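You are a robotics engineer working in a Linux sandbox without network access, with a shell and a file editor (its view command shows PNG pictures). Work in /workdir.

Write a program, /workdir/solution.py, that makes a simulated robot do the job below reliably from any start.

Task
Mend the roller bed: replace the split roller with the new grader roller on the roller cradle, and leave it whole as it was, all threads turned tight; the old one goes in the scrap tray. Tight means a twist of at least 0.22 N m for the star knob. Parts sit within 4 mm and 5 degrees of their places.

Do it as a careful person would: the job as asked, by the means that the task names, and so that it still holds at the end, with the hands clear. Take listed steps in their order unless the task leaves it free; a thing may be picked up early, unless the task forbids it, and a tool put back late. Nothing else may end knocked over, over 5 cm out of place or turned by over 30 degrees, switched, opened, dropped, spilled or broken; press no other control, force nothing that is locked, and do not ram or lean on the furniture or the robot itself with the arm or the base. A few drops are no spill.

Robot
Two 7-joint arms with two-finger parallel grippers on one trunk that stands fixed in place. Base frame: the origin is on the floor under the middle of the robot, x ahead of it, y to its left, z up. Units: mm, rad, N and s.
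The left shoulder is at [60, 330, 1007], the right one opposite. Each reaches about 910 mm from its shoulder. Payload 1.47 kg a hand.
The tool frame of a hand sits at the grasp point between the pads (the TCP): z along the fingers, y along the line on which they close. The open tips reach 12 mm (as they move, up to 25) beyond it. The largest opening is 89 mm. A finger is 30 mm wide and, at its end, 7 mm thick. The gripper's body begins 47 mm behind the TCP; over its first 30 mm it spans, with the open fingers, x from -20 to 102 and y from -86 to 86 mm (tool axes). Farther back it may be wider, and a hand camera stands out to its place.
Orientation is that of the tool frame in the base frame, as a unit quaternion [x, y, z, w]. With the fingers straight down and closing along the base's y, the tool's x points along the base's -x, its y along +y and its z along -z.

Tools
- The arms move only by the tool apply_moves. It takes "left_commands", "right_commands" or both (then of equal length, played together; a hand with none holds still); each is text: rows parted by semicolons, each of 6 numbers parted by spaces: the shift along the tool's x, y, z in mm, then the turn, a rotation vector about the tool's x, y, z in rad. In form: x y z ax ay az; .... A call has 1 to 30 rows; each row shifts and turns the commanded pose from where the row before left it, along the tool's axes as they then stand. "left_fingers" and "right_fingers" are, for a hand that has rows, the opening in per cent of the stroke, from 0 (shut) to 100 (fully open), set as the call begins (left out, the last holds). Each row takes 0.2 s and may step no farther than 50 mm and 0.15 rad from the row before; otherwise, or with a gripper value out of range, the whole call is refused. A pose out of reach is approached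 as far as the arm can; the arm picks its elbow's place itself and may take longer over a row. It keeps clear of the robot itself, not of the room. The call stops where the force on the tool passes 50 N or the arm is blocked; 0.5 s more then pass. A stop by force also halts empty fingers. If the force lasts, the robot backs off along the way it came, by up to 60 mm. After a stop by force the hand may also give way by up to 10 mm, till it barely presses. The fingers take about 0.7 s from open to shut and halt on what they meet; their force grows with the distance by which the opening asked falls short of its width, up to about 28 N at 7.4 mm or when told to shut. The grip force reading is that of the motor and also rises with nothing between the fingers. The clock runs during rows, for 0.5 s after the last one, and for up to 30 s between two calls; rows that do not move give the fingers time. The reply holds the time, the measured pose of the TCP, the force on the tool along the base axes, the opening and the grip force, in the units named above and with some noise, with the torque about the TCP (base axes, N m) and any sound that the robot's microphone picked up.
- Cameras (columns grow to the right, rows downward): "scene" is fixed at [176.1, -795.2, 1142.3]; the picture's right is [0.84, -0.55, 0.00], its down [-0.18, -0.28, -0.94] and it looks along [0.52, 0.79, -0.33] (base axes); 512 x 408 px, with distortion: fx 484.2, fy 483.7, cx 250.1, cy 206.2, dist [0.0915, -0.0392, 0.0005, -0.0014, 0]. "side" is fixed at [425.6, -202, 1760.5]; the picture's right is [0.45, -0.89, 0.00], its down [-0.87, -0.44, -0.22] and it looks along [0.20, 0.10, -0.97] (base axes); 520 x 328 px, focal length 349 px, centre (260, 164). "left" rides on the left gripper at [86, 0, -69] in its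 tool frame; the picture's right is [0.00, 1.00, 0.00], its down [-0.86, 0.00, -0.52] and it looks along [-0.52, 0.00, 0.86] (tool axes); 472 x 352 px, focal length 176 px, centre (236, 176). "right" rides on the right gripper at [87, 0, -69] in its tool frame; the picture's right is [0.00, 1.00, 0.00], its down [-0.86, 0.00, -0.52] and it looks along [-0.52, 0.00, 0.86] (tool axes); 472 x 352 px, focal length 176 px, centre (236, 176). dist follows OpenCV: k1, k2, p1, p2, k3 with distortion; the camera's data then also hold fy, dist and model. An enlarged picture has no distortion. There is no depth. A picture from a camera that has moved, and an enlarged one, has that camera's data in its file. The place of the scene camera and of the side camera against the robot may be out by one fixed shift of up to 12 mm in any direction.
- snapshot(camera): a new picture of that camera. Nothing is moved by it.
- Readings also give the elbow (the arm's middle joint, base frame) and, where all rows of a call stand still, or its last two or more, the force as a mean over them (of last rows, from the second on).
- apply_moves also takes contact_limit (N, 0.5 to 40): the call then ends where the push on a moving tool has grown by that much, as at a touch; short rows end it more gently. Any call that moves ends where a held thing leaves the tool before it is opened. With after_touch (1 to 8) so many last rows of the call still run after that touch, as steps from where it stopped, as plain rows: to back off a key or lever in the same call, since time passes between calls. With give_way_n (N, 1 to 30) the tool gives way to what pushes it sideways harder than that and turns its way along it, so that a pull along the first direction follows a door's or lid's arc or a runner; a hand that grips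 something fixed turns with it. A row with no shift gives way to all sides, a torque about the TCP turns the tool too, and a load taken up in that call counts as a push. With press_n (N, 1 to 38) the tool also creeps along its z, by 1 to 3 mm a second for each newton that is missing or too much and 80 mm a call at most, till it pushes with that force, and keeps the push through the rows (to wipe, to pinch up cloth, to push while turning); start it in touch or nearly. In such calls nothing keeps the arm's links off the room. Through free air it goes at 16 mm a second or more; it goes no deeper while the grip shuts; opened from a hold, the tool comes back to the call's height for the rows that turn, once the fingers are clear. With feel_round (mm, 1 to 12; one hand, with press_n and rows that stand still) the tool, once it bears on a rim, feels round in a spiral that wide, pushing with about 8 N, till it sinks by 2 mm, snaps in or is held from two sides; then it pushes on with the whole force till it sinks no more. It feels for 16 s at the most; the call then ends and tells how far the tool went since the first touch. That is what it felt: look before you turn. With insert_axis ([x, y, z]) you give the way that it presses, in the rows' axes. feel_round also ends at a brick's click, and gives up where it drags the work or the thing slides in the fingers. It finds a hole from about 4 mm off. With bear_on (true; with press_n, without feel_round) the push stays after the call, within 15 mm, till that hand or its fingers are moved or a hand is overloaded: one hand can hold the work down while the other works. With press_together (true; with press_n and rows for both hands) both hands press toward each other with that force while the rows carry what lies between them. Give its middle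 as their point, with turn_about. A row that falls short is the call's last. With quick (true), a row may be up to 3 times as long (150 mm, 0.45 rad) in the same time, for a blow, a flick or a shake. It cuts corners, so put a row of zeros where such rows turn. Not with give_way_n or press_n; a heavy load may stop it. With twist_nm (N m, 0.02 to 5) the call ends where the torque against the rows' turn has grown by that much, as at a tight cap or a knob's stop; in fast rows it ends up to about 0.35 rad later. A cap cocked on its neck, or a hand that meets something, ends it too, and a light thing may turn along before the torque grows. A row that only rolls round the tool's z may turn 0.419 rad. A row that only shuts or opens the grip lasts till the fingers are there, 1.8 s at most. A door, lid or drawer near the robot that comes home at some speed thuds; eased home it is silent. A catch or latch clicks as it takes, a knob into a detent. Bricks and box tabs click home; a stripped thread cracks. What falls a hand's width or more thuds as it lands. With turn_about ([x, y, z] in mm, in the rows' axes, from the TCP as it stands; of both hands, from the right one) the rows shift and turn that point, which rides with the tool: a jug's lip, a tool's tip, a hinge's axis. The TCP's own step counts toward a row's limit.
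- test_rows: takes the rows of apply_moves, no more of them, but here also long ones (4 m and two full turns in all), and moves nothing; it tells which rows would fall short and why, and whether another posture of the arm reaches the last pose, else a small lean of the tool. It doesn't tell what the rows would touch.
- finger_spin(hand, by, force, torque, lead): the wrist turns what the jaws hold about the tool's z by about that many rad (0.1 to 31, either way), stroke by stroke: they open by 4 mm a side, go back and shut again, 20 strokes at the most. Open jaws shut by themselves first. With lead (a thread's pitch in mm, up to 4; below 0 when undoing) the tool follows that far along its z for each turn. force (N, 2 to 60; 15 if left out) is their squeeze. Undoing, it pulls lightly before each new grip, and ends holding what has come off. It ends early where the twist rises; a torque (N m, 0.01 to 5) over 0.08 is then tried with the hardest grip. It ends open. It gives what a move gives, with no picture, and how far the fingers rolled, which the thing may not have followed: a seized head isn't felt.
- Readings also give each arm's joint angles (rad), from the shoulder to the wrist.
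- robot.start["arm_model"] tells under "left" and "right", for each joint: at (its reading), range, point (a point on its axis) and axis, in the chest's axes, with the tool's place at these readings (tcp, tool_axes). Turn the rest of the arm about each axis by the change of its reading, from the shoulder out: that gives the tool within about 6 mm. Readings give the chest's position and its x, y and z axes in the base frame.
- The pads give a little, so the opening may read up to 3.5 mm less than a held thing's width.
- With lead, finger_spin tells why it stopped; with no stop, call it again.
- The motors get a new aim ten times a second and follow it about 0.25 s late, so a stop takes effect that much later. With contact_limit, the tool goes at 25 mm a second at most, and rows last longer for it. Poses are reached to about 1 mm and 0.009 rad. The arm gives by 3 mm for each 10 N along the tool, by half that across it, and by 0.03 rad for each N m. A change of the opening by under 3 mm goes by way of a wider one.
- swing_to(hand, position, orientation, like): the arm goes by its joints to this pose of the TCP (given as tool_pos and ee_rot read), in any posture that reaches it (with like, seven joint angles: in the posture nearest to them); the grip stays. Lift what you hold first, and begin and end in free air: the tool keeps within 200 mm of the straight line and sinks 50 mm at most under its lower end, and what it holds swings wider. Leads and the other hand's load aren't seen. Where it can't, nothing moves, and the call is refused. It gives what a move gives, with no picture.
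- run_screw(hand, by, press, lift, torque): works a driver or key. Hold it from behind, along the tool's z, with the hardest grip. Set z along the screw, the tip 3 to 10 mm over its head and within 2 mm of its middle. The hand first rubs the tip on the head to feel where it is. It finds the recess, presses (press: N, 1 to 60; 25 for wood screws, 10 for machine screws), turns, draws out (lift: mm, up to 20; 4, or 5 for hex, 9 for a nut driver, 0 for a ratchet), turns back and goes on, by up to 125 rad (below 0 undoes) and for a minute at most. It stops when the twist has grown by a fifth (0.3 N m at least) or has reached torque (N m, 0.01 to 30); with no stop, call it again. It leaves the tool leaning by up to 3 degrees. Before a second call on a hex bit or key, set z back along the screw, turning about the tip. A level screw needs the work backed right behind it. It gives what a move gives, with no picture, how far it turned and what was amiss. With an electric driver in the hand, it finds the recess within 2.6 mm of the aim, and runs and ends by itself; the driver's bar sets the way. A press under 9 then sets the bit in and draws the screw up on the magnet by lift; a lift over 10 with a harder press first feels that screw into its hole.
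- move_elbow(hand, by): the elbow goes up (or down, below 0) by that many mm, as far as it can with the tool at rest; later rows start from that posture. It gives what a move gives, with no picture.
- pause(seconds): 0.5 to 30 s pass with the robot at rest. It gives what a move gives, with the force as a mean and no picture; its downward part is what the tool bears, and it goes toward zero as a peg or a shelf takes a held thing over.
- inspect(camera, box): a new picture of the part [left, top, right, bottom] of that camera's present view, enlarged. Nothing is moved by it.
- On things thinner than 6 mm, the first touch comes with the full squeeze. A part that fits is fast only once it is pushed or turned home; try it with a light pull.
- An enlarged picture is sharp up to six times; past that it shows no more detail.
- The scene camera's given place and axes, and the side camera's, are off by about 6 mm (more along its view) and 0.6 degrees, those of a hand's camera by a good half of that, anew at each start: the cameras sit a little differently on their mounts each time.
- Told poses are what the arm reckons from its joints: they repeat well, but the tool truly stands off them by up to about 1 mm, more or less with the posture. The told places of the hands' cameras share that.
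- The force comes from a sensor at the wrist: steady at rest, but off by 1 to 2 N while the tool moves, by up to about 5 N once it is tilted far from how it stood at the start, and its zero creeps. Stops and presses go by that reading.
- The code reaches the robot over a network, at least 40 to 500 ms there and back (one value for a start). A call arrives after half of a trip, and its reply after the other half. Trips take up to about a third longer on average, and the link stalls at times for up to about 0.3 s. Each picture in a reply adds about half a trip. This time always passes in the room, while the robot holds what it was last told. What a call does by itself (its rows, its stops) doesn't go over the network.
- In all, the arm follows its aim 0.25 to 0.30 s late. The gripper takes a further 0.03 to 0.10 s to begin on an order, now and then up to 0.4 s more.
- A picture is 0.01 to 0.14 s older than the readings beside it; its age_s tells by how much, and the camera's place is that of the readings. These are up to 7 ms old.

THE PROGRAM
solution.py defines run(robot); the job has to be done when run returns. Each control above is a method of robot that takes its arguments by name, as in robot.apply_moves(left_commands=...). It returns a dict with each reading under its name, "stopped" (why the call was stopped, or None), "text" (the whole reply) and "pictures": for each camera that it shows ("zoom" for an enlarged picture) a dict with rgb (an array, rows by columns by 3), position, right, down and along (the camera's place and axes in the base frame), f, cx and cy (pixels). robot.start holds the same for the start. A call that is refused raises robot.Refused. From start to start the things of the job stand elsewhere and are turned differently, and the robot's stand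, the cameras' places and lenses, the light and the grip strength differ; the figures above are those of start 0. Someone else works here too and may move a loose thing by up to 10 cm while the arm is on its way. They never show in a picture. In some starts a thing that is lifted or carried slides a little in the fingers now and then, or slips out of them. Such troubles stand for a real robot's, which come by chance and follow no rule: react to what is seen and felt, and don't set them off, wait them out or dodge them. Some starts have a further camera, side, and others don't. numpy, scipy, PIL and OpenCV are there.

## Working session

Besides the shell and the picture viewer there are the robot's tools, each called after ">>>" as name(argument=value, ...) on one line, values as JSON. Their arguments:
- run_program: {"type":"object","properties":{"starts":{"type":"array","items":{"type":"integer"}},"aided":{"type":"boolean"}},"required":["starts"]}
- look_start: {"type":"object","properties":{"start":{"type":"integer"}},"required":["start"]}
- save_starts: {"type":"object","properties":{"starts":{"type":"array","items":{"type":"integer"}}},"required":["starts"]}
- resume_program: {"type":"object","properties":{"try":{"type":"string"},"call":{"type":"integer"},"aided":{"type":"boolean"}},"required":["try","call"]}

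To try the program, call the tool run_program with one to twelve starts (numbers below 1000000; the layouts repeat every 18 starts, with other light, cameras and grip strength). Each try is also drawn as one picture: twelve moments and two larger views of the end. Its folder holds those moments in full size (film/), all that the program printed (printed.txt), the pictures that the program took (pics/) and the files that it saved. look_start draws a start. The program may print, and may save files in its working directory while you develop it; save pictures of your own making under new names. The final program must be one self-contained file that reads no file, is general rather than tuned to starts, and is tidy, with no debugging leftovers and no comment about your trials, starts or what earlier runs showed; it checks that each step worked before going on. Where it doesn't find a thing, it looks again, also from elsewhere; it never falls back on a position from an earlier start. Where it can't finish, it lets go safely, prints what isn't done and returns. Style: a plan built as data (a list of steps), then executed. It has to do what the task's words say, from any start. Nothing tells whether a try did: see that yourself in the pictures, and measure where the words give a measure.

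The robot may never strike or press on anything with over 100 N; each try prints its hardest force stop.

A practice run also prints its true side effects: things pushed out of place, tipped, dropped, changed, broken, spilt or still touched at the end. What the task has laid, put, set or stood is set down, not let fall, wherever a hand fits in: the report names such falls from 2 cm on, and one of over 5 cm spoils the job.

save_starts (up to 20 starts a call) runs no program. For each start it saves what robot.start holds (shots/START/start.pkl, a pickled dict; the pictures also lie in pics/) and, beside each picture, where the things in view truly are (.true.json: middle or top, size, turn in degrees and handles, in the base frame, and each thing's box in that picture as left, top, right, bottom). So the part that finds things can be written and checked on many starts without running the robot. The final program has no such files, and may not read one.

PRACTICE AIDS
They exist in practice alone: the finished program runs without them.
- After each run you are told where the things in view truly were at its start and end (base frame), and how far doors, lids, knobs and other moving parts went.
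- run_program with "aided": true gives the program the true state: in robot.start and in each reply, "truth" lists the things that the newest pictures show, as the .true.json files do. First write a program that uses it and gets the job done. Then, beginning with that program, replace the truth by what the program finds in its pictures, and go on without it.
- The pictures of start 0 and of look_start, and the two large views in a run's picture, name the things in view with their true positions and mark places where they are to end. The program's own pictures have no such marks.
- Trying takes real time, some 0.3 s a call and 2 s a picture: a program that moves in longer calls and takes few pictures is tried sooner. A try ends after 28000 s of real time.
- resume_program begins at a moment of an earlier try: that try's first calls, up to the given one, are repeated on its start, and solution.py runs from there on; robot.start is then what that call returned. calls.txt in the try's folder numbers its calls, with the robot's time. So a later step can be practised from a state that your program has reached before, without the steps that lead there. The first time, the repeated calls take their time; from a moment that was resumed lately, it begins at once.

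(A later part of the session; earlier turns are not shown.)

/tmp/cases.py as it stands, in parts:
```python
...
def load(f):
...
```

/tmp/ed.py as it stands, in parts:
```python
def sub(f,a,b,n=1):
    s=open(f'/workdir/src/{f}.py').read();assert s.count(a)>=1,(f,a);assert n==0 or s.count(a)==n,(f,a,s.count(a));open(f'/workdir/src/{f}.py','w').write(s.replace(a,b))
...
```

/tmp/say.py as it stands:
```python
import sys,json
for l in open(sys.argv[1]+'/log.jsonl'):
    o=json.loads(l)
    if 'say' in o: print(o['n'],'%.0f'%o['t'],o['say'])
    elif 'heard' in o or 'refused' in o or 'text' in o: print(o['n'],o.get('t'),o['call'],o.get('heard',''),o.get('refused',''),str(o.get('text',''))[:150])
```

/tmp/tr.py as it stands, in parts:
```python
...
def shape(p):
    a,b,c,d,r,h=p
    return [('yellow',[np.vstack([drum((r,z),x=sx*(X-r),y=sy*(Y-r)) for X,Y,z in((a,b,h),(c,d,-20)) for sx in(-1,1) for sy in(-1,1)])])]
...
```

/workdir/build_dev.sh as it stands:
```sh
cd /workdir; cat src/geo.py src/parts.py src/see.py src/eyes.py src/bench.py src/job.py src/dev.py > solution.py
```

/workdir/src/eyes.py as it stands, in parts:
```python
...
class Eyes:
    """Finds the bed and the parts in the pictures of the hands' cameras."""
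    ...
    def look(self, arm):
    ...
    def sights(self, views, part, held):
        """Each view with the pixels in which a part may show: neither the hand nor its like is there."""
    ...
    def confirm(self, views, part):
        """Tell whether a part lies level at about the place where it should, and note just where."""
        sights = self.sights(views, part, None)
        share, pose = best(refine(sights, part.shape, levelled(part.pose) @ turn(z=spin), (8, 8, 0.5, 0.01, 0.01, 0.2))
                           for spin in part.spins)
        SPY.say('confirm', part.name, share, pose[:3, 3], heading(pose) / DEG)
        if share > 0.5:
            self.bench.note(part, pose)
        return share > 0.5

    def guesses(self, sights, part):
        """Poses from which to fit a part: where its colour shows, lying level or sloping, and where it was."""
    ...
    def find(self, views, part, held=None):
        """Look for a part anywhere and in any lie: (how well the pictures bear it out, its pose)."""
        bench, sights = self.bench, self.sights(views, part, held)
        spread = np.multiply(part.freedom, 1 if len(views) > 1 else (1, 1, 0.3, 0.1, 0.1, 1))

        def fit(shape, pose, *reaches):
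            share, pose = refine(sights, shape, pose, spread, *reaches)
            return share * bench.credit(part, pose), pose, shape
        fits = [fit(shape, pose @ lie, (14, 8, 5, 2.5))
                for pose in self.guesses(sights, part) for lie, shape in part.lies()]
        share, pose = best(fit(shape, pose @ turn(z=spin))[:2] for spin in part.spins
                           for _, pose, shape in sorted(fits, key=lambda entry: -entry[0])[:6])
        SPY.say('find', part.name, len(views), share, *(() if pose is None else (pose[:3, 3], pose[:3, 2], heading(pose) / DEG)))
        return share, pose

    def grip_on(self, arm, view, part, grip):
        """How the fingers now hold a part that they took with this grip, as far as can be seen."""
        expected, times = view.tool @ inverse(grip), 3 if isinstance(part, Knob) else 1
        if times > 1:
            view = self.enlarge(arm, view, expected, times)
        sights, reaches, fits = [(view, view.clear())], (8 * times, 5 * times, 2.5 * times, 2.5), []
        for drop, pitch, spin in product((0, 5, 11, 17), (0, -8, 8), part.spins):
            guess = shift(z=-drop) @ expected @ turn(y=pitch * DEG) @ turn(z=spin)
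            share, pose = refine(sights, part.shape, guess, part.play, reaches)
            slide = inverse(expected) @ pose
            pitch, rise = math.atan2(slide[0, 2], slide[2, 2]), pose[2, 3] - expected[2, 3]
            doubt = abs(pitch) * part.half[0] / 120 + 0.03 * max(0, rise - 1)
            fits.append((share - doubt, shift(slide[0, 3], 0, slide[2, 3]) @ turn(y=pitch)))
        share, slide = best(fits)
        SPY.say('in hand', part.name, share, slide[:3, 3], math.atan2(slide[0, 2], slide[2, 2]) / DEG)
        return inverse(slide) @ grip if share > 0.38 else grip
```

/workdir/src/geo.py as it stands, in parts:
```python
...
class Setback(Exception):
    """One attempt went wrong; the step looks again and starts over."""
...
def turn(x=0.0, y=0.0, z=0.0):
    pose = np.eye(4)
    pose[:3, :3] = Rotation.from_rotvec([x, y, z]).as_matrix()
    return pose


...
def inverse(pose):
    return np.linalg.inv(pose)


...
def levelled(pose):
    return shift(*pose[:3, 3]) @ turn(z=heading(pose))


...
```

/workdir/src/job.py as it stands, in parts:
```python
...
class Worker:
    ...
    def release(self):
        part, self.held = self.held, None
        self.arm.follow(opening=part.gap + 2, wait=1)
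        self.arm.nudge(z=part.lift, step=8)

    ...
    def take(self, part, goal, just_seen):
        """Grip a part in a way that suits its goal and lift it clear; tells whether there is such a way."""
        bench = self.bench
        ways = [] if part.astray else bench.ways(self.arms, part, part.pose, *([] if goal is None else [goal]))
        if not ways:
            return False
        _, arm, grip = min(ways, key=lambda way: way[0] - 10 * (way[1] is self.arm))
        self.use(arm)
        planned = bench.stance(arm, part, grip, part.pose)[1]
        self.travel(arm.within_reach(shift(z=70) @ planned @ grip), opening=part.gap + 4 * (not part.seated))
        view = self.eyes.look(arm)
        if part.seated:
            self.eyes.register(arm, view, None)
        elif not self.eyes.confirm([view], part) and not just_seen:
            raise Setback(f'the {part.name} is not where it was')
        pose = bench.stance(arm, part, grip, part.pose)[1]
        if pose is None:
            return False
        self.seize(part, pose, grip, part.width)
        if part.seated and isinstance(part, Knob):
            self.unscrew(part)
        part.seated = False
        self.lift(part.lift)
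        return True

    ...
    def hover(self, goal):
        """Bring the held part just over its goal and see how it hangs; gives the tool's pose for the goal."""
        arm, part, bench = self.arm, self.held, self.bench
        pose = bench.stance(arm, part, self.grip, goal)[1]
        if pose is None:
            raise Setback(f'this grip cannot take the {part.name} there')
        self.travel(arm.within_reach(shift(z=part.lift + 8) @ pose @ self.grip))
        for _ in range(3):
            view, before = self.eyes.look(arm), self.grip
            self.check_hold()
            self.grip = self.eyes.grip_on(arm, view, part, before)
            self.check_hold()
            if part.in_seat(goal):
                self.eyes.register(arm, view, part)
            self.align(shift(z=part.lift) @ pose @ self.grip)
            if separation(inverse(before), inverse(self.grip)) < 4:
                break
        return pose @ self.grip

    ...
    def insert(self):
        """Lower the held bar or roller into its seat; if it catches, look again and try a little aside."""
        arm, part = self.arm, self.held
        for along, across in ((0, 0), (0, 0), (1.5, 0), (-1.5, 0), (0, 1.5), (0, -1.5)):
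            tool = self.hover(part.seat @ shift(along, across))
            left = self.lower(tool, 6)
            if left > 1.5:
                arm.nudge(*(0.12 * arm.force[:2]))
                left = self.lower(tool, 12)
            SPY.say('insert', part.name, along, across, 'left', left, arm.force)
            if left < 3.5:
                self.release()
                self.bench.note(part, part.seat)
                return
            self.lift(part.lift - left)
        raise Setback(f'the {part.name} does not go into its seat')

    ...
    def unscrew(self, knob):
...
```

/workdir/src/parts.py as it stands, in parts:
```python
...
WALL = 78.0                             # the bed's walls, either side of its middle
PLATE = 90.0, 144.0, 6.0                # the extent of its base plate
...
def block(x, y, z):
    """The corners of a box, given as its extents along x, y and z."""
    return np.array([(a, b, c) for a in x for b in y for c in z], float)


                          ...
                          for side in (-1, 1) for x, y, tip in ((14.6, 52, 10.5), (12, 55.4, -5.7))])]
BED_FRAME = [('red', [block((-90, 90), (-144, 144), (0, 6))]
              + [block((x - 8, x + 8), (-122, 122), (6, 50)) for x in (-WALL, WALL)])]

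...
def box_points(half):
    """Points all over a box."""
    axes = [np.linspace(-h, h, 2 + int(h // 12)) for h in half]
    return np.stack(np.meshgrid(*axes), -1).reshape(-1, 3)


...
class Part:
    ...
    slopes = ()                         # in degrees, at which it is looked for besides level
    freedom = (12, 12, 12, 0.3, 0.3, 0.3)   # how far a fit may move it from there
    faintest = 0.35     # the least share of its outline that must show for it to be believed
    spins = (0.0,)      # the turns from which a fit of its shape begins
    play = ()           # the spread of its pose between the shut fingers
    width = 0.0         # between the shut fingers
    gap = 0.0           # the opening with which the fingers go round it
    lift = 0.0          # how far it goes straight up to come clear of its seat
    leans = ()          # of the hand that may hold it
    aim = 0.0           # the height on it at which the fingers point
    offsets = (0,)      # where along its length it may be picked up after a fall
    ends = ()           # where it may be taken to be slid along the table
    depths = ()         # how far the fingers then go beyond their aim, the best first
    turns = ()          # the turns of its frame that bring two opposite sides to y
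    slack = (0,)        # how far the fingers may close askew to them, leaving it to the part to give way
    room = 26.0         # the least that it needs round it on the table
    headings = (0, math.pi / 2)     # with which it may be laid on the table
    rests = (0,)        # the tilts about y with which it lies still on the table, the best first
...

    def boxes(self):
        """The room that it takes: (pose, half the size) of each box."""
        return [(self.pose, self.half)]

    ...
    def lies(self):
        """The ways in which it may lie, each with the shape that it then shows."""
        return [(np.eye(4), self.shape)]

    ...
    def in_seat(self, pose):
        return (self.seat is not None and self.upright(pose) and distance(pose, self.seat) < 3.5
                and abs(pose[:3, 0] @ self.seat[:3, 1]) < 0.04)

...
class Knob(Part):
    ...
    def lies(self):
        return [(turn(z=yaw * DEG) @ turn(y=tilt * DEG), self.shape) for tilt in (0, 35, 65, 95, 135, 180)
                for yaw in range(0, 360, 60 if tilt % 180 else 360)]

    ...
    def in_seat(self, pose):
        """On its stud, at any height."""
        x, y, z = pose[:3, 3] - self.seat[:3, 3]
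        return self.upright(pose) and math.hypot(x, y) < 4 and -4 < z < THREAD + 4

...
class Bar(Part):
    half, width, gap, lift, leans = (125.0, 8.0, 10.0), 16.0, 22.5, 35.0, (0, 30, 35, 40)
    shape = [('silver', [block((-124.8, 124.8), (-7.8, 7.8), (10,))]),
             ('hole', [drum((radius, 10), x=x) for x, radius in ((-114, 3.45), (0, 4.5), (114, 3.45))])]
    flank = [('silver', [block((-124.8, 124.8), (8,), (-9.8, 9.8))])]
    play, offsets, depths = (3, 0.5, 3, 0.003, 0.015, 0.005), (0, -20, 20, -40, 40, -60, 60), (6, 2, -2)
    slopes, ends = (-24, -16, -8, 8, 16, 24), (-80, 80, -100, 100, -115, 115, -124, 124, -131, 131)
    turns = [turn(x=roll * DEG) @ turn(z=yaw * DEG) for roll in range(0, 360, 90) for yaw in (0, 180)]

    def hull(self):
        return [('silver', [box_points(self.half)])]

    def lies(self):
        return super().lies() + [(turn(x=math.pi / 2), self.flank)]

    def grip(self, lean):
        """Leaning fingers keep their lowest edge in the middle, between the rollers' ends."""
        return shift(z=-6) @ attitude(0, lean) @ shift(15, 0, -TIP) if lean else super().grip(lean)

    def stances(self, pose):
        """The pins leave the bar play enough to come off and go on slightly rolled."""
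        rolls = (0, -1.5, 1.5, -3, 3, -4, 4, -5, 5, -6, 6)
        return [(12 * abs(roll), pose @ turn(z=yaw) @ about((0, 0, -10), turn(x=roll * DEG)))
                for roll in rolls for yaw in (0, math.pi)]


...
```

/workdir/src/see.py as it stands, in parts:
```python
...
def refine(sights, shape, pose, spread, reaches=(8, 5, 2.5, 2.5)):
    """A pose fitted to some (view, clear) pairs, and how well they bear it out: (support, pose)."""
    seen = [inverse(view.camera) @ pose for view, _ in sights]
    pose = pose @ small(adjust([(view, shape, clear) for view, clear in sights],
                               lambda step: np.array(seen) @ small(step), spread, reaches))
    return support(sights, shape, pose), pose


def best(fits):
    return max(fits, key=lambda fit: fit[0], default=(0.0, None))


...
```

```bash
cd /workdir; cp -r src /tmp/src_024; cat > /tmp/e1.py <<'E'
exec(open('/tmp/ed.py').read())
sub('parts',"""    leans = ()          # of the hand that may hold it
""","""    guided = 3.5        # from how high above its seat it slides home by itself
    leans = ()          # of the hand that may hold it
""")
sub('parts','''    def boxes(self):
        """The room that it takes: (pose, half the size) of each box."""
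''','''    def shown(self, pose):
        """The shape by which it is known when it lies level at this pose."""
        return self.shape

    def boxes(self):
        """The room that it takes: (pose, half the size) of each box."""
''')
sub('parts',"""    half, width, gap, lift, leans = (125.0, 8.0, 10.0), 16.0, 22.5, 35.0, (0, 30, 35, 40)
""","""    half, width, gap, lift, guided, leans = (125.0, 8.0, 10.0), 16.0, 22.5, 35.0, 9.0, (0, 30, 35, 40)
""")
sub('parts','''        return [('silver', [box_points(self.half)])]
''','''        return [('silver', [box_points(self.half)])]

    def shown(self, pose):
        """In its seat, the stud and the pins fill its holes."""
        return self.shape[:1] if self.in_seat(pose) else self.shape
''')
sub('parts',"""BED_FRAME = [('red', [block((-90, 90), (-144, 144), (0, 6))]
              + [block((x - 8, x + 8), (-122, 122), (6, 50)) for x in (-WALL, WALL)])]""",
"""BED_FRAME = [('red', [block((-PLATE[0], PLATE[0]), (-PLATE[1], PLATE[1]), (0, PLATE[2]))]
              + [block((x - 8, x + 8), (-122, 122), (PLATE[2], 50)) for x in (-WALL, WALL)])]""")
sub('eyes',"""        sights = self.sights(views, part, None)
        share, pose = best(refine(sights, part.shape, levelled(part.pose) @ turn(z=spin), (8, 8, 0.5, 0.01, 0.01, 0.2))
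""","""        sights, shape = self.sights(views, part, None), part.shown(part.pose)
        share, pose = best(refine(sights, shape, levelled(part.pose) @ turn(z=spin), (8, 8, 0.5, 0.01, 0.01, 0.2))
""")
sub('eyes',"""                for pose in self.guesses(sights, part) for lie, shape in part.lies()]
""","""                for pose in self.guesses(sights, part) for lie, shape in part.lies()]
        if part.seat is not None:
            seated = fit(part.shown(part.seat), part.seat)
            fits += [seated] if part.in_seat(seated[1]) else []
""")
sub('eyes','''"""How the fingers now hold a part that they took with this grip, as far as can be seen."""''',
'''"""How the fingers now hold a part that they took with this grip: (how well it shows there, the grip)."""''')
sub('eyes',"return inverse(slide) @ grip if share > 0.38 else grip","return share, inverse(slide) @ grip if share > 0.38 else grip")
sub('job',"self.grip = self.eyes.grip_on(arm, view, part, before)","_, self.grip = self.eyes.grip_on(arm, view, part, before)")
sub('job',"""        if part.seated and isinstance(part, Knob):
            self.unscrew(part)
        part.seated = False
""","""        if not part.seated and self.eyes.grip_on(arm, self.eyes.look(arm), part, grip)[0] < 0.2:
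            self.release()
            raise Setback(f'the {part.name} does not lie between the fingers as it should')
        if part.seated and isinstance(part, Knob):
            self.unscrew(part)
        part.seated = False
""")
sub('job',"if left < 3.5:","if left < part.guided:")
E
cat /tmp/ed.py; python3 /tmp/e1.py && python3 /tmp/emu.py
```

```text
def sub(f,a,b,n=1):
    s=open(f'/workdir/src/{f}.py').read();assert s.count(a)>=1,(f,a);assert n==0 or s.count(a)==n,(f,a,s.count(a));open(f'/workdir/src/{f}.py','w').write(s.replace(a,b))
def between(f,a,b,new):
    s=open(f'/workdir/src/{f}.py').read();i=s.index(a);j=s.index(b,i) if b else len(s);open(f'/workdir/src/{f}.py','w').write(s[:i]+new+s[j:])
True
True
[720.04 150.14 739.82]
True
[[  0.    -1.    -0.03 798.75]
 [  1.     0.    -0.01 148.95]
 [  0.01  -0.03   1.   800.14]
 [  0.     0.     0.     1.  ]]
0.8050696442442971 [[  0.    -1.    -0.07 799.02]
 [  1.     0.    -0.   149.5 ]
 [  0.    -0.07   1.   800.54]
 [  0.     0.     0.     1.  ]] [[ -0.    -1.     0.   798.04]
 [  1.    -0.     0.   150.36]
 [  0.     0.     1.   799.82]
 [  0.     0.     0.     1.  ]] True
0.4894483549550959 [797.11 150.36 799.97] 89.96304780869258
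  free 0.4976100764155612 [795.7  150.65 805.05] 90.13102821277032 [ 0.1  -0.04  0.99]
0.7885431661434501 [797.13 150.62 800.  ] 89.97428546691988
  free 0.8343080113620033 [796.75 156.5  808.18] 89.88846280458078 [-0.03  0.02  1.  ]
0.5071594833650889 [798.53 149.47 800.33] 89.93706876352802
  free 0.5039007460672307 [799.03 149.55 800.44] 89.95037773341039 [-0.06 -0.    1.  ]
0.7882828046885582 [798.49 149.5  800.4 ] 89.97715594975121
  free 0.8052986631466591 [799.01 149.52 800.55] 89.9875140279282 [-0.07 -0.    1.  ]
```

```bash
cd /workdir; ls /tmp/cases | wc -l; grep -l "cases" /tmp/*.py; head -50 /tmp/t9.py
```

```text
215
/tmp/cases.py
/tmp/replay.py
/tmp/t8.py
/tmp/t9.py
exec(open('/tmp/cases.py').read().split("if __name__")[0])
P='/tmp/poses.pkl';K=pickle.load(open(P,'rb')) if os.path.exists(P) else {}
for f in sorted(f for pat in sys.argv[2:] for f in glob.glob('/tmp/cases/'+pat+'*')):
    if f in K and K[f] is None: continue
    c,b,V,p,t=load(f)
    if len(V)!=3 or t is None: K[f]=None;continue
    if not any(w in p.name for w in sys.argv[1].split(',')): continue
    if f not in K: K[f]=Eyes(None,b).find(V,p)
    s,pose=K[f]
    if pose is None or np.linalg.norm(pose[:3,3]-t['centre'])>6: print(f[11:-4],p.name,'not found %.2f'%s,np.round(apply(inverse(b.bed),t['centre'])));continue
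    for o in b.parts.values():
        if o is not p and not o.seated and distance(o.pose,pose)<200:
            q=o.pose;ok=Eyes(None,b).confirm(V,o);print('   ',o.name,ok,'%.2f'%SPY.last[2],np.round(o.pose[:3,3]-q[:3,3],1))
    b.note(p,pose);A=arms(c);t0=time.time()
    goal=b.parts['scrap tray'].pose@shift(z=9) if 'split' in p.name else p.seat
    w=None if p.astray else b.ways(A,p,p.pose,goal)
    out='take %s %.0f'%(w[0][1].side,w[0][0]) if w else ''
    if not w:
        p.goal=goal
        for out,o,m,l in (('rescue',p.offsets,9,1),('slide',p.ends,9,1),('tight',p.offsets,4,1),('squeeze',p.offsets,4,-3)):
            r=b.rescue(A,p,goal,o,m,l)
            if r: break
        out='NONE' if r is None else '%s %s %s grip %s %s room %.1f'%(out,r[0].side,np.round(angles(r[1]@r[2])/DEG),np.round(angles(r[2])/DEG),np.round(r[2][:3,3]),b.clearance(apply(r[1]@r[2],hand_points(r[3]+m)),[p]))
    print(f[11:-4],p.name,np.round(apply(inverse(b.bed),t['centre'])).astype(int),'t%.0f'%tilt(pose),'%.2f'%s,out,'%.0fs'%(time.time()-t0),flush=True)
pickle.dump(K,open(P,'wb'))
```

```bash
cd /workdir; cat /tmp/cases.py; cat > /tmp/t11.py <<'E'
exec(open('/tmp/cases.py').read().split("if __name__")[0])
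import collections
D=collections.defaultdict(list)
for f in sorted(glob.glob('/tmp/cases/*')):
    c,b,V,p,t=load(f)
    if p.seat is None: continue
    si=Eyes(None,b).sights(V,p,None)
    spread = np.multiply(p.freedom, 1 if len(V) > 1 else (1, 1, 0.3, 0.1, 0.1, 1))
    s,pose=refine(si,p.shown(p.seat),p.seat,spread)
    if p.in_seat(pose): D[p.name,len(V)].append((round(s,2),f[11:-4],None if t is None else int(np.linalg.norm(p.seat[:3,3]-t['centre']))))
for k,v in sorted(D.items()): print(k,sorted(v,key=lambda e:-e[0])[:6])
E
python3 /tmp/t11.py
```

```text
import os;os.chdir('/workdir');exec(open('lab.py').read())
TN={Knob:'star knob',Bar:'keeper bar',Roller:'grader roller',SplitRoller:'split roller',Tray:'scrap tray'}
def load(f):
    c=pickle.load(open(f,'rb'));b=Bench();b.bed,b.slot=c['bench']['bed'],c['bench']['slot'];b.furnish()
    for k,v in c['bench'].items(): setattr(b,k,v)
    for n,d in c['parts'].items(): vars(b.parts[n]).update(d)
    if c['run'].split('/')[1]<'021': b.cradle=max((b.cradle@shift(0,y) for y in(-41,41)),key=lambda p:p[1,3])
    if not isinstance(b.table,ConvexHull):
        S=shots(c['run']);e=Eyes(Rob(),b);e.find_table([look(e,s) for s in S[:2]])
    V=[]
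    for d in c['views']:
        v=View.__new__(View);vars(v).update(d);v.rgb=d['rgb'].astype(np.float32)/100;V.append(v)
    p=b.parts[c['name']];others=[o.pose[:3,3] for o in b.parts.values() if o is not p and type(o) is type(p)]
    if type(p) is Roller: others=[(b.bed@shift(0,v,45))[:3,3] for v in SLOTS if v!=b.slot]
    T=[t for t in c['truth'] if t['name']==TN[type(p)] and all(np.linalg.norm(t['centre']-o)>9 for o in others)]
    return c,b,V,p,(T[0] if T else None)
def arms(c):
    class R: start=pickle.load(open(f"shots/{c['start']}/start.pkl",'rb'))
    return [Arm(R,'left'),Arm(R,'right')]
def tilt(pose): return math.degrees(math.acos(np.clip(pose[2,2],-1,1)))
if __name__=='__main__':
    nv=int(sys.argv[1]);half=int(sys.argv[2])
    F=sorted(f for pat in sys.argv[4:] for f in glob.glob('/tmp/cases/'+pat+'*'));k=0
    for f in F:
        c,b,V,p,t=load(f)
        if len(V)!=nv or not any(w in p.name for w in sys.argv[3].split(',')) or t is None: continue
        k+=1
        if half>=0 and k%2!=half: continue
        t0=time.time();s,pose=Eyes(None,b).find(V,p,c['held'] and b.parts[c['held']]);ws,wp=c['was']
        e=lambda q:999 if q is None else np.linalg.norm(q[:3,3]-t['centre'])
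        print(f[11:-4],p.name,np.round(apply(inverse(b.bed),t['centre'])).astype(int),t['tilt'],'| was %.2f e%.0f | now %.2f e%.0f t%.0f c%.1f %.0fs'%(ws,e(wp),s,e(pose),0 if pose is None else tilt(pose),0 if pose is None else b.credit(p,pose),time.time()-t0),'' if e(pose)<4 else 'XX',flush=True)
('far bar', 1) [(0.0, '020_start2_0315', 30), (0.0, '020_start2_0331', 30), (0.0, '020_start6_0503', 60), (0.0, '020_start6_0523', 60)]
('far bar', 3) [(0.03, '020_start1_0401', 218)]
('far knob', 1) [(0.23, '020_start9_0380', 221), (0.21, '020_start9_0414', 217), (0.0, '020_start1_0219', 108), (0.0, '020_start1_0236', 108), (0.0, '020_start1_0253', 108), (0.0, '020_start1_0257', 108)]
('far knob', 3) [(0.15, '020_start4_0224', 93), (0.14, '020_start4_0270', 93), (0.1, '020_start4_0255', 93), (0.06, '020_start4_0209', 93), (0.06, '020_start6_0209', 179), (0.0, '020_start1_0248', 108)]
('near bar', 1) [(0.75, '020_start4_0447', 0)]
('near bar', 3) [(0.81, '020_start4_0456', 0)]
('near knob', 1) [(0.0, '020_start11_0121', 87), (0.0, '020_start11_0143', 87), (0.0, '020_start11_0179', 87), (0.0, '020_start14_0169', 107), (0.0, '020_start14_0190', 107)]
('near knob', 3) [(0.0, '020_start11_0158', 87), (0.0, '020_start11_0175', 87), (0.0, '020_start11_0191', 87), (0.0, '020_start14_0187', 107), (0.0, '020_start14_0202', 107), (0.0, '020_start5_0114', 202)]
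('new roller', 1) [(0.01, '020_start1_0488', 180), (0.0, '020_start15_0361', 219), (0.0, '020_start15_0375', 219), (0.0, '020_start15_0378', 219), (0.0, '020_start15_0382', 219), (0.0, '020_start15_0386', 219)]
('new roller', 3) [(0.0, '020_start15_0372', 219), (0.0, '020_start15_0401', 219), (0.0, '020_start1_0468', 180), (0.0, '020_start1_0482', 180), (0.0, '020_start1_0499', 180)]
('split roller', 1) [(0.03, '020_start5_0353', 167), (0.0, '020_start11_0403', 180), (0.0, '020_start11_0421', 180), (0.0, '020_start5_0335', 167), (0.0, '020_start5_0365', 167)]
```

```bash
cd /workdir; cat > /tmp/e2.py <<'E'
exec(open('/tmp/ed.py').read())
sub('eyes',"fits += [seated] if part.in_seat(seated[1]) else []","fits += [seated] if seated[0] > 0.5 and part.in_seat(seated[1]) else []")
E
python3 /tmp/e2.py; sh build_dev.sh; python3 -m py_compile solution.py
```

```text
(no output)
```

>>> run_program(starts=[61,54,55,56,57,58])

```text
start 61: the program ran to its end; ended at 942 s after 499 calls; force stops 0; side effects: none; picture: runs/025_start61/film.png
truly, at the start (base frame, mm): grader roller middle [720.0, 240.0, 785.0], turned -90.0 degrees; grader roller middle [720.0, 180.0, 785.0], turned -90.0 degrees; grader roller middle [684.0, 429.0, 785.0], turned -91.0 degrees; grader roller middle [720.0, 60.0, 785.0], turned -90.0 degrees; keeper bar middle [642.0, 150.0, 800.0], turned -90.0 degrees; keeper bar middle [798.0, 150.0, 800.0], turned -90.0 degrees; star knob middle [642.0, 150.0, 822.0], turned -90.0 degrees; star knob middle [798.0, 150.0, 822.0], turned -90.0 degrees; split roller middle [720.0, 120.0, 785.0], turned -90.0 degrees; scrap tray top [720.0, -190.0, 744.0], turned -90.0 degrees; roller cradle middle [685.0, 470.0, 765.0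], turned -91.0 degrees; scrap tray middle [720.0, -190.0, 760.0], turned -90.0 degrees
truly, at the end (base frame, mm): grader roller middle [720.0, 240.0, 785.0], turned -90.0 degrees; grader roller middle [721.0, 180.0, 785.0], turned -90.0 degrees; grader roller middle [721.0, 120.0, 785.0], turned -90.0 degrees; grader roller middle [720.0, 60.0, 785.0], turned -90.0 degrees; keeper bar middle [643.0, 150.0, 800.0], turned -90.0 degrees; keeper bar middle [798.0, 151.0, 800.0], turned -90.0 degrees; star knob middle [642.0, 150.0, 822.0], turned -4.0 degrees; star knob middle [798.0, 150.0, 822.0], turned -82.0 degrees; split roller middle [723.0, -189.0, 769.0], turned -91.0 degrees; scrap tray top [720.0, -190.0, 744.0], turned -90.0 degrees; roller cradle middle [685.0, 470.0, 765.0], turned -91.0 degrees
The roller bed is mended.

start 54: the program ran to its end; ended at 977 s after 493 calls; force stops 0; side effects: none; picture: runs/025_start54/film.png
truly, at the start (base frame, mm): grader roller middle [670.0, 40.0, 785.0], turned -90.0 degrees; grader roller middle [670.0, -20.0, 785.0], turned -90.0 degrees; grader roller middle [736.0, 220.0, 785.0], turned -90.0 degrees; grader roller middle [670.0, -140.0, 785.0], turned -90.0 degrees; keeper bar middle [592.0, -50.0, 800.0], turned -90.0 degrees; keeper bar middle [748.0, -50.0, 800.0], turned -90.0 degrees; star knob middle [592.0, -50.0, 822.0], turned -90.0 degrees; star knob middle [748.0, -50.0, 822.0], turned -90.0 degrees; split roller middle [670.0, -80.0, 785.0], turned -90.0 degrees; scrap tray top [670.0, -390.0, 744.0], turned -90.0 degrees; roller cradle middle [735.0, 260.0, 765.0], turned -90.0 degrees; scrap tray middle [670.0, -390.0, 760.0], turned -90.0 degrees
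truly, at the end (base frame, mm): grader roller middle [670.0, 40.0, 785.0], turned -90.0 degrees; grader roller middle [671.0, -19.0, 785.0], turned -90.0 degrees; grader roller middle [671.0, -79.0, 785.0], turned -90.0 degrees; grader roller middle [670.0, -140.0, 785.0], turned -90.0 degrees; keeper bar middle [592.0, -50.0, 800.0], turned -90.0 degrees; keeper bar middle [749.0, -50.0, 800.0], turned -90.0 degrees; star knob middle [592.0, -50.0, 822.0], turned 0.0 degrees; star knob middle [748.0, -50.0, 822.0], turned -96.0 degrees; split roller middle [673.0, -394.0, 769.0], turned -91.0 degrees; scrap tray top [670.0, -390.0, 744.0], turned -90.0 degrees; scrap tray middle [670.0, -390.0, 760.0], turned -90.0 degrees
The roller bed is mended.

start 55: the program ran to its end; ended at 952 s after 505 calls; force stops 0; side effects: none; picture: runs/025_start55/film.png
truly, at the start (base frame, mm): grader roller middle [670.0, 140.0, 785.0], turned -90.0 degrees; grader roller middle [670.0, 80.0, 785.0], turned -90.0 degrees; grader roller middle [752.0, 255.0, 785.0], turned -78.0 degrees; grader roller middle [670.0, -40.0, 785.0], turned -90.0 degrees; keeper bar middle [592.0, 50.0, 800.0], turned -90.0 degrees; keeper bar middle [748.0, 50.0, 800.0], turned -90.0 degrees; star knob middle [592.0, 50.0, 822.0], turned -90.0 degrees; star knob middle [748.0, 50.0, 822.0], turned -90.0 degrees; split roller middle [670.0, 20.0, 785.0], turned -90.0 degrees; scrap tray top [670.0, -290.0, 744.0], turned -90.0 degrees; scrap tray middle [670.0, -290.0, 760.0], turned -90.0 degrees
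truly, at the end (base frame, mm): grader roller middle [670.0, 140.0, 785.0], turned -90.0 degrees; grader roller middle [670.0, 79.0, 785.0], turned -90.0 degrees; grader roller middle [671.0, 19.0, 785.0], turned -90.0 degrees; grader roller middle [670.0, -40.0, 785.0], turned -90.0 degrees; keeper bar middle [592.0, 50.0, 800.0], turned -90.0 degrees; keeper bar middle [748.0, 50.0, 800.0], turned -90.0 degrees; star knob middle [592.0, 50.0, 822.0], turned -64.0 degrees; star knob middle [748.0, 50.0, 822.0], turned -39.0 degrees; split roller middle [672.0, -284.0, 769.0], turned -90.0 degrees; scrap tray top [670.0, -290.0, 744.0], turned -90.0 degrees; scrap tray middle [670.0, -290.0, 760.0], turned -90.0 degrees; roller cradle middle [744.0, 295.0, 765.0], turned -78.0 degrees
The roller bed is mended.

start 56: the program ran to its end; ended at 1256 s after 569 calls; force stops 0; side effects: none; picture: runs/025_start56/film.png
truly, at the start (base frame, mm): grader roller middle [670.0, 140.0, 785.0], turned -90.0 degrees; grader roller middle [670.0, 80.0, 785.0], turned -90.0 degrees; grader roller middle [705.0, 255.0, 785.0], turned -88.0 degrees; grader roller middle [670.0, -40.0, 785.0], turned -90.0 degrees; keeper bar middle [592.0, 50.0, 800.0], turned -90.0 degrees; keeper bar middle [748.0, 50.0, 800.0], turned -90.0 degrees; star knob middle [592.0, 50.0, 822.0], turned -90.0 degrees; star knob middle [748.0, 50.0, 822.0], turned -90.0 degrees; split roller middle [670.0, 20.0, 785.0], turned -90.0 degrees; scrap tray top [670.0, -290.0, 744.0], turned -90.0 degrees; scrap tray middle [670.0, -290.0, 760.0], turned -90.0 degrees; roller cradle middle [703.0, 296.0, 765.0], turned -88.0 degrees
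truly, at the end (base frame, mm): grader roller middle [670.0, 140.0, 785.0], turned -90.0 degrees; grader roller middle [670.0, 79.0, 785.0], turned -90.0 degrees; grader roller middle [671.0, 20.0, 785.0], turned -90.0 degrees; grader roller middle [670.0, -40.0, 785.0], turned -90.0 degrees; keeper bar middle [592.0, 50.0, 800.0], turned -90.0 degrees; keeper bar middle [748.0, 51.0, 800.0], turned -90.0 degrees; star knob middle [592.0, 50.0, 822.0], turned 10.0 degrees; star knob middle [748.0, 50.0, 822.0], turned -81.0 degrees; split roller middle [671.0, -296.0, 769.0], turned -91.0 degrees; scrap tray top [670.0, -290.0, 744.0], turned -90.0 degrees; scrap tray middle [670.0, -290.0, 760.0], turned -90.0 degrees; roller cradle middle [703.0, 296.0, 765.0], turned -88.0 degrees
Setback: the fingers did not get round the far knob.
Setback: the near knob does not lie between the fingers as it should.
The roller bed is mended.

start 57: the program ran to its end; ended at 1127 s after 503 calls; force stops 0; side effects: none; picture: runs/025_start57/film.png
truly, at the start (base frame, mm): grader roller middle [670.0, 140.0, 785.0], turned -90.0 degrees; grader roller middle [670.0, 80.0, 785.0], turned -90.0 degrees; grader roller middle [764.0, 297.0, 785.0], turned -109.0 degrees; grader roller middle [670.0, -40.0, 785.0], turned -90.0 degrees; keeper bar middle [592.0, 50.0, 800.0], turned -90.0 degrees; keeper bar middle [748.0, 50.0, 800.0], turned -90.0 degrees; star knob middle [592.0, 50.0, 822.0], turned -90.0 degrees; star knob middle [748.0, 50.0, 822.0], turned -90.0 degrees; split roller middle [670.0, 20.0, 785.0], turned -90.0 degrees; scrap tray top [670.0, -290.0, 744.0], turned -90.0 degrees; scrap tray middle [670.0, -290.0, 760.0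], turned -90.0 degrees
truly, at the end (base frame, mm): grader roller middle [670.0, 140.0, 785.0], turned -90.0 degrees; grader roller middle [671.0, 80.0, 785.0], turned -90.0 degrees; grader roller middle [671.0, 20.0, 785.0], turned -90.0 degrees; grader roller middle [670.0, -40.0, 785.0], turned -90.0 degrees; keeper bar middle [593.0, 50.0, 800.0], turned -90.0 degrees; keeper bar middle [748.0, 51.0, 800.0], turned -90.0 degrees; star knob middle [592.0, 50.0, 822.0], turned 16.0 degrees; star knob middle [748.0, 50.0, 822.0], turned -71.0 degrees; split roller middle [672.0, -295.0, 769.0], turned -90.0 degrees; scrap tray top [670.0, -290.0, 744.0], turned -90.0 degrees; scrap tray middle [670.0, -290.0, 760.0], turned -90.0 degrees; roller cradle middle [777.0, 335.0, 765.0], turned -109.0 degrees
The roller bed is mended.

start 58: the program ran to its end; ended at 994 s after 529 calls; force stops 0; side effects: none; picture: runs/025_start58/film.png
truly, at the start (base frame, mm): grader roller middle [670.0, 140.0, 785.0], turned -90.0 degrees; grader roller middle [670.0, 80.0, 785.0], turned -90.0 degrees; grader roller middle [702.0, 321.0, 785.0], turned -117.0 degrees; grader roller middle [670.0, -40.0, 785.0], turned -90.0 degrees; keeper bar middle [592.0, 50.0, 800.0], turned -90.0 degrees; keeper bar middle [748.0, 50.0, 800.0], turned -90.0 degrees; star knob middle [592.0, 50.0, 822.0], turned -90.0 degrees; star knob middle [748.0, 50.0, 822.0], turned -90.0 degrees; split roller middle [670.0, 20.0, 785.0], turned -90.0 degrees; scrap tray top [670.0, -290.0, 744.0], turned -90.0 degrees
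truly, at the end (base frame, mm): grader roller middle [670.0, 140.0, 785.0], turned -90.0 degrees; grader roller middle [671.0, 79.0, 785.0], turned -90.0 degrees; grader roller middle [671.0, 20.0, 785.0], turned -90.0 degrees; grader roller middle [670.0, -40.0, 785.0], turned -90.0 degrees; keeper bar middle [592.0, 51.0, 800.0], turned -90.0 degrees; keeper bar middle [748.0, 50.0, 800.0], turned -90.0 degrees; star knob middle [592.0, 50.0, 822.0], turned 17.0 degrees; star knob middle [748.0, 50.0, 822.0], turned -29.0 degrees; split roller middle [672.0, -294.0, 769.0], turned -90.0 degrees; scrap tray top [670.0, -290.0, 744.0], turned -90.0 degrees; roller cradle middle [720.0, 358.0, 765.0], turned -117.0 degrees; scrap tray middle [670.0, -290.0, 760.0], turned -90.0 degrees
Setback: the fingers did not get round the far knob.
The roller bed is mended.
```

```bash
cd /workdir; ls runs | tail -8; for r in runs/025*; do echo == $r; python3 /tmp/say.py $r | grep -E "SETBACK|in hand|insert|tight|confirm (far|near) bar.*80[01]\." | cut -c1-110; done
```

```text
024_start43
024_start50
025_start54
025_start55
025_start56
025_start57
025_start58
025_start61
== runs/025_start54
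99 223 in hand near knob 0.62 [-0.81, 0.0, -1.96] -1.95
189 393 in hand far knob 0.62 [-0.61, 0.0, -1.35] 0.33
207 427 in hand near bar 0.78 [0.69, 0.0, -0.29] -0.2
225 460 in hand far bar 0.72 [-0.61, 0.0, -1.6] -0.29
247 497 in hand split roller 0.53 [0.34, 0.0, 0.68] 0.63
265 528 in hand new roller 0.54 [0.76, 0.0, -1.94] -0.77
271 539 in hand new roller 0.54 [1.06, 0.0, -1.0] -0.6
273 544 insert new roller 0 0 left -0.43 [0.9, -1.1, 1.7]
288 569 in hand far bar 0.72 [-0.98, 0.0, -0.45] -0.01
293 578 in hand far bar 0.75 [-0.59, 0.0, -1.0] 0.13
295 584 insert far bar 0 0 left -0.21 [-0.9, -0.4, 1.3]
311 607 in hand near bar 0.85 [1.48, 0.0, 0.93] -0.13
315 615 in hand near bar 0.78 [0.67, 0.0, 0.24] 0.1
317 621 insert near bar 0 0 left 0.18 [-0.2, 0.2, -1.5]
322 627 STEP screw the far star knob on tight
331 642 in hand far knob 0.43 [0.05, 0.0, -0.91] 1.81
337 650 in hand far knob 0.6 [-0.0, 0.0, -0.88] 2.52
342 655 in hand far knob 0.58 [-0.07, 0.0, -0.08] 1.11
424 820 tight True [0.07, 0.14, -0.56]
426 822 STEP screw the near star knob on tight
436 836 in hand near knob 0.48 [-0.13, 0.0, -1.2] -0.5
442 846 in hand near knob 0.66 [0.06, 0.0, -0.39] -0.29
489 969 tight True [-0.17, -0.04, -0.31]
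== runs/025_start55
97 218 in hand near knob 0.61 [-0.71, 0.0, -1.65] 0.21
196 386 in hand far knob 0.68 [-0.15, 0.0, -1.31] -0.62
216 423 in hand near bar 0.76 [-0.05, 0.0, 0.47] 0.2
237 460 in hand far bar 0.78 [-0.12, 0.0, -0.65] -0.32
262 503 in hand split roller 0.5 [0.46, 0.0, 0.55] 0.06
279 529 in hand new roller 0.64 [-0.79, 0.0, -0.18] 0.06
285 540 in hand new roller 0.63 [-0.7, 0.0, -0.26] -0.29
287 544 insert new roller 0 0 left -0.82 [1.3, 0.1, 0.9]
301 562 in hand far bar 0.74 [-0.43, 0.0, -1.93] -0.09
306 571 in hand far bar 0.73 [-0.37, 0.0, -1.95] 0.1
308 577 insert far bar 0 0 left -0.86 [0.8, -0.6, 1.7]
313 582 confirm far bar 0.87 [747.7, 50.82, 800.07] 89.87
324 600 in hand near bar 0.82 [0.56, 0.0, 0.22] -0.38
328 609 in hand near bar 0.78 [-0.05, 0.0, -0.34] -0.21
330 615 insert near bar 0 0 left -0.5 [-0.9, -0.2, -1.2]
335 620 STEP screw the far star knob on tight
347 638 in hand far knob 0.35 [-0.14, 0.0, -2.41] 5.26
353 646 in hand far knob 0.66 [0.63, 0.0, -1.36] 0.06
433 798 tight True [-0.12, 0.08, -0.23]
435 801 STEP screw the near star knob on tight
448 817 in hand near knob 0.38 [-0.27, 0.0, -0.73] 0.49
454 826 in hand near knob 0.66 [-0.24, 0.0, -0.72] 0.64
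501 945 tight True [-0.2, 0.14, -0.1]
== runs/025_start56
99 254 in hand near knob 0.74 [-1.1, 0.0, -1.83] 5.21
104 260 in hand near knob 0.7 [0.14, 0.0, 0.13] -0.14
204 460 in hand far knob 0.65 [-0.21, 0.0, 0.39] -1.12
228 511 in hand near bar 0.79 [0.62, 0.0, -0.27] 0.18
250 556 in hand far bar 0.71 [-1.39, 0.0, 0.88] 0.02
276 609 in hand split roller 0.5 [0.39, 0.0, -0.15] -0.64
293 641 in hand new roller 0.62 [-0.26, 0.0, 0.41] -0.39
299 654 in hand new roller 0.6 [0.01, 0.0, 0.78] -0.51
301 660 insert new roller 0 0 left 0.26 [0.1, -0.1, -1.7]
314 681 in hand far bar 0.71 [0.33, 0.0, 0.27] 0.66
319 691 in hand far bar 0.72 [-0.36, 0.0, 0.47] 0.19
321 698 insert far bar 0 0 left 0.7 [-0.5, 0.2, 0.0]
326 705 confirm far bar 0.83 [748.44, 48.09, 800.37] 90.04
336 726 in hand near bar 0.79 [0.94, 0.0, 0.58] -0.2
343 742 in hand near bar 0.77 [-0.16, 0.0, -0.3] -0.23
345 749 insert near bar 0 0 left -0.41 [-0.2, -1.5, -1.9]
350 755 confirm near bar 0.82 [592.48, 49.88, 800.53] 89.47
350 755 STEP screw the far star knob on tight
360 780 SETBACK the fingers did not get round the far knob
386 823 in hand far knob 0.53 [-0.6, 0.0, -0.51] 2.43
391 832 in hand far knob 0.67 [-0.28, 0.0, 0.04] -0.19
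468 1018 tight True [0.01, -0.02, -0.3]
470 1021 STEP screw the near star knob on tight
483 1044 in hand near knob 0.2 [-1.68, 0.0, 0.19] -5.24
485 1049 SETBACK the near knob does not lie between the fingers as it should
511 1097 in hand near knob 0.35 [-0.7, 0.0, -0.76] 0.04
518 1113 in hand near knob 0.58 [-0.4, 0.0, -0.55] 0.73
565 1247 tight True [0.37, -0.15, -0.21]
== runs/025_start57
101 253 in hand near knob 0.66 [-0.06, 0.0, -0.93] 0.27
193 439 in hand far knob 0.69 [-0.29, 0.0, -1.21] 0.61
214 484 in hand near bar 0.79 [0.43, 0.0, 0.14] 1.05
235 528 in hand far bar 0.74 [0.89, 0.0, -0.41] 0.22
259 578 in hand split roller 0.52 [0.02, 0.0, -0.26] 0.11
276 611 in hand new roller 0.65 [-0.07, 0.0, -0.97] 0.05
282 625 in hand new roller 0.57 [0.2, 0.0, -0.51] -0.05
285 633 insert new roller 0 0 left 0.32 [-0.2, 0.4, -1.2]
299 655 in hand far bar 0.72 [-0.79, 0.0, 0.45] -0.08
305 667 in hand far bar 0.71 [-0.35, 0.0, -0.24] 0.14
307 673 insert far bar 0 0 left -0.77 [-0.1, 0.1, 1.3]
312 680 confirm far bar 0.87 [747.79, 50.99, 800.2] 90.33
323 703 in hand near bar 0.83 [1.07, 0.0, 0.41] 0.08
327 713 in hand near bar 0.78 [0.36, 0.0, -0.2] 0.17
329 720 insert near bar 0 0 left 0.12 [0.3, 0.3, -1.8]
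334 726 confirm near bar 0.86 [592.49, 51.19, 800.17] 89.84
334 726 STEP screw the far star knob on tight
345 747 in hand far knob 0.46 [-0.03, 0.0, -0.99] 1.25
351 758 in hand far knob 0.67 [0.11, 0.0, -0.75] 0.28
434 950 tight True [-0.26, -0.05, 0.01]
436 952 STEP screw the near star knob on tight
446 969 in hand near knob 0.33 [-0.31, 0.0, -1.4] 0.37
452 981 in hand near knob 0.62 [-0.18, 0.0, -1.24] 0.66
499 1117 tight True [0.07, -0.09, -0.4]
== runs/025_start58
102 219 in hand near knob 0.65 [-0.69, 0.0, -1.44] -0.22
197 380 in hand far knob 0.68 [-0.27, 0.0, -1.96] 0.88
217 416 in hand near bar 0.74 [0.08, 0.0, 0.18] -0.29
239 455 in hand far bar 0.75 [-0.44, 0.0, -1.07] 0.03
265 501 in hand split roller 0.56 [0.8, 0.0, 0.62] 0.01
283 530 in hand new roller 0.68 [-1.09, 0.0, -1.06] 0.44
289 541 in hand new roller 0.63 [-0.91, 0.0, -0.77] 0.25
291 546 insert new roller 0 0 left 0.17 [-1.1, 0.6, 0.1]
305 564 in hand far bar 0.72 [-0.27, 0.0, -0.23] -0.01
310 573 in hand far bar 0.7 [0.26, 0.0, -1.28] 0.01
312 578 insert far bar 0 0 left -1.59 [-0.9, -0.5, 1.5]
317 585 confirm far bar 0.88 [747.42, 51.06, 800.14] 89.71
328 604 in hand near bar 0.8 [1.0, 0.0, 0.08] 0.13
332 612 in hand near bar 0.74 [-0.06, 0.0, -0.7] 0.26
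334 618 insert near bar 0 0 left -0.36 [-0.3, 0.1, -0.1]
339 623 confirm near bar 0.88 [592.2, 50.3, 800.45] 90.0
339 623 STEP screw the far star knob on tight
350 644 SETBACK the fingers did not get round the far knob
376 678 in hand far knob 0.39 [-1.72, 0.0, -1.77] 0.43
382 685 in hand far knob 0.7 [-1.95, 0.0, -2.1] 0.14
461 843 tight True [-0.28, -0.06, -0.23]
463 845 STEP screw the near star knob on tight
473 859 in hand near knob 0.35 [-3.74, 0.0, -4.84] 0.28
479 869 in hand near knob 0.6 [-0.41, 0.0, -2.53] 0.31
525 987 tight True [0.04, -0.41, -0.28]
== runs/025_start61
101 216 in hand near knob 0.69 [0.0, 0.0, -1.3] -0.6
190 374 in hand far knob 0.6 [-0.29, 0.0, -1.43] 0.34
210 404 in hand near bar 0.83 [-1.86, 0.0, -1.37] 0.1
229 437 in hand far bar 0.75 [-0.53, 0.0, -0.85] -0.02
255 483 in hand split roller 0.8 [-0.48, 0.0, -0.57] 0.47
272 510 in hand new roller 0.64 [0.46, 0.0, 0.74] 0.25
278 522 in hand new roller 0.54 [0.65, 0.0, 0.96] 0.06
281 528 insert new roller 0 0 left 0.27 [-0.5, -0.6, -1.6]
294 545 in hand far bar 0.77 [-0.03, 0.0, -0.29] 0.05
299 554 in hand far bar 0.72 [0.16, 0.0, -1.29] -0.1
301 560 insert far bar 0 0 left -0.41 [0.2, 0.2, 0.7]
306 565 confirm far bar 0.87 [797.49, 150.67, 800.32] 89.82
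317 582 in hand near bar 0.86 [-0.64, 0.0, -0.13] 0.18
322 590 in hand near bar 0.8 [-0.47, 0.0, -0.01] 0.17
326 598 insert near bar 0 0 left 3.4 [-0.8, -0.4, 0.5]
331 604 confirm near bar 0.89 [642.72, 149.24, 800.22] 89.87
331 604 STEP screw the far star knob on tight
341 618 in hand far knob 0.45 [-0.43, 0.0, -2.16] 3.23
347 626 in hand far knob 0.68 [0.04, 0.0, -1.41] 0.44
430 784 tight True [-0.14, -0.16, 0.08]
432 787 STEP screw the near star knob on tight
445 803 in hand near knob 0.4 [-0.79, 0.0, -0.32] 0.28
451 812 in hand near knob 0.65 [-0.93, 0.0, -0.53] 1.37
495 934 tight True [0.11, -0.09, -0.45]
```

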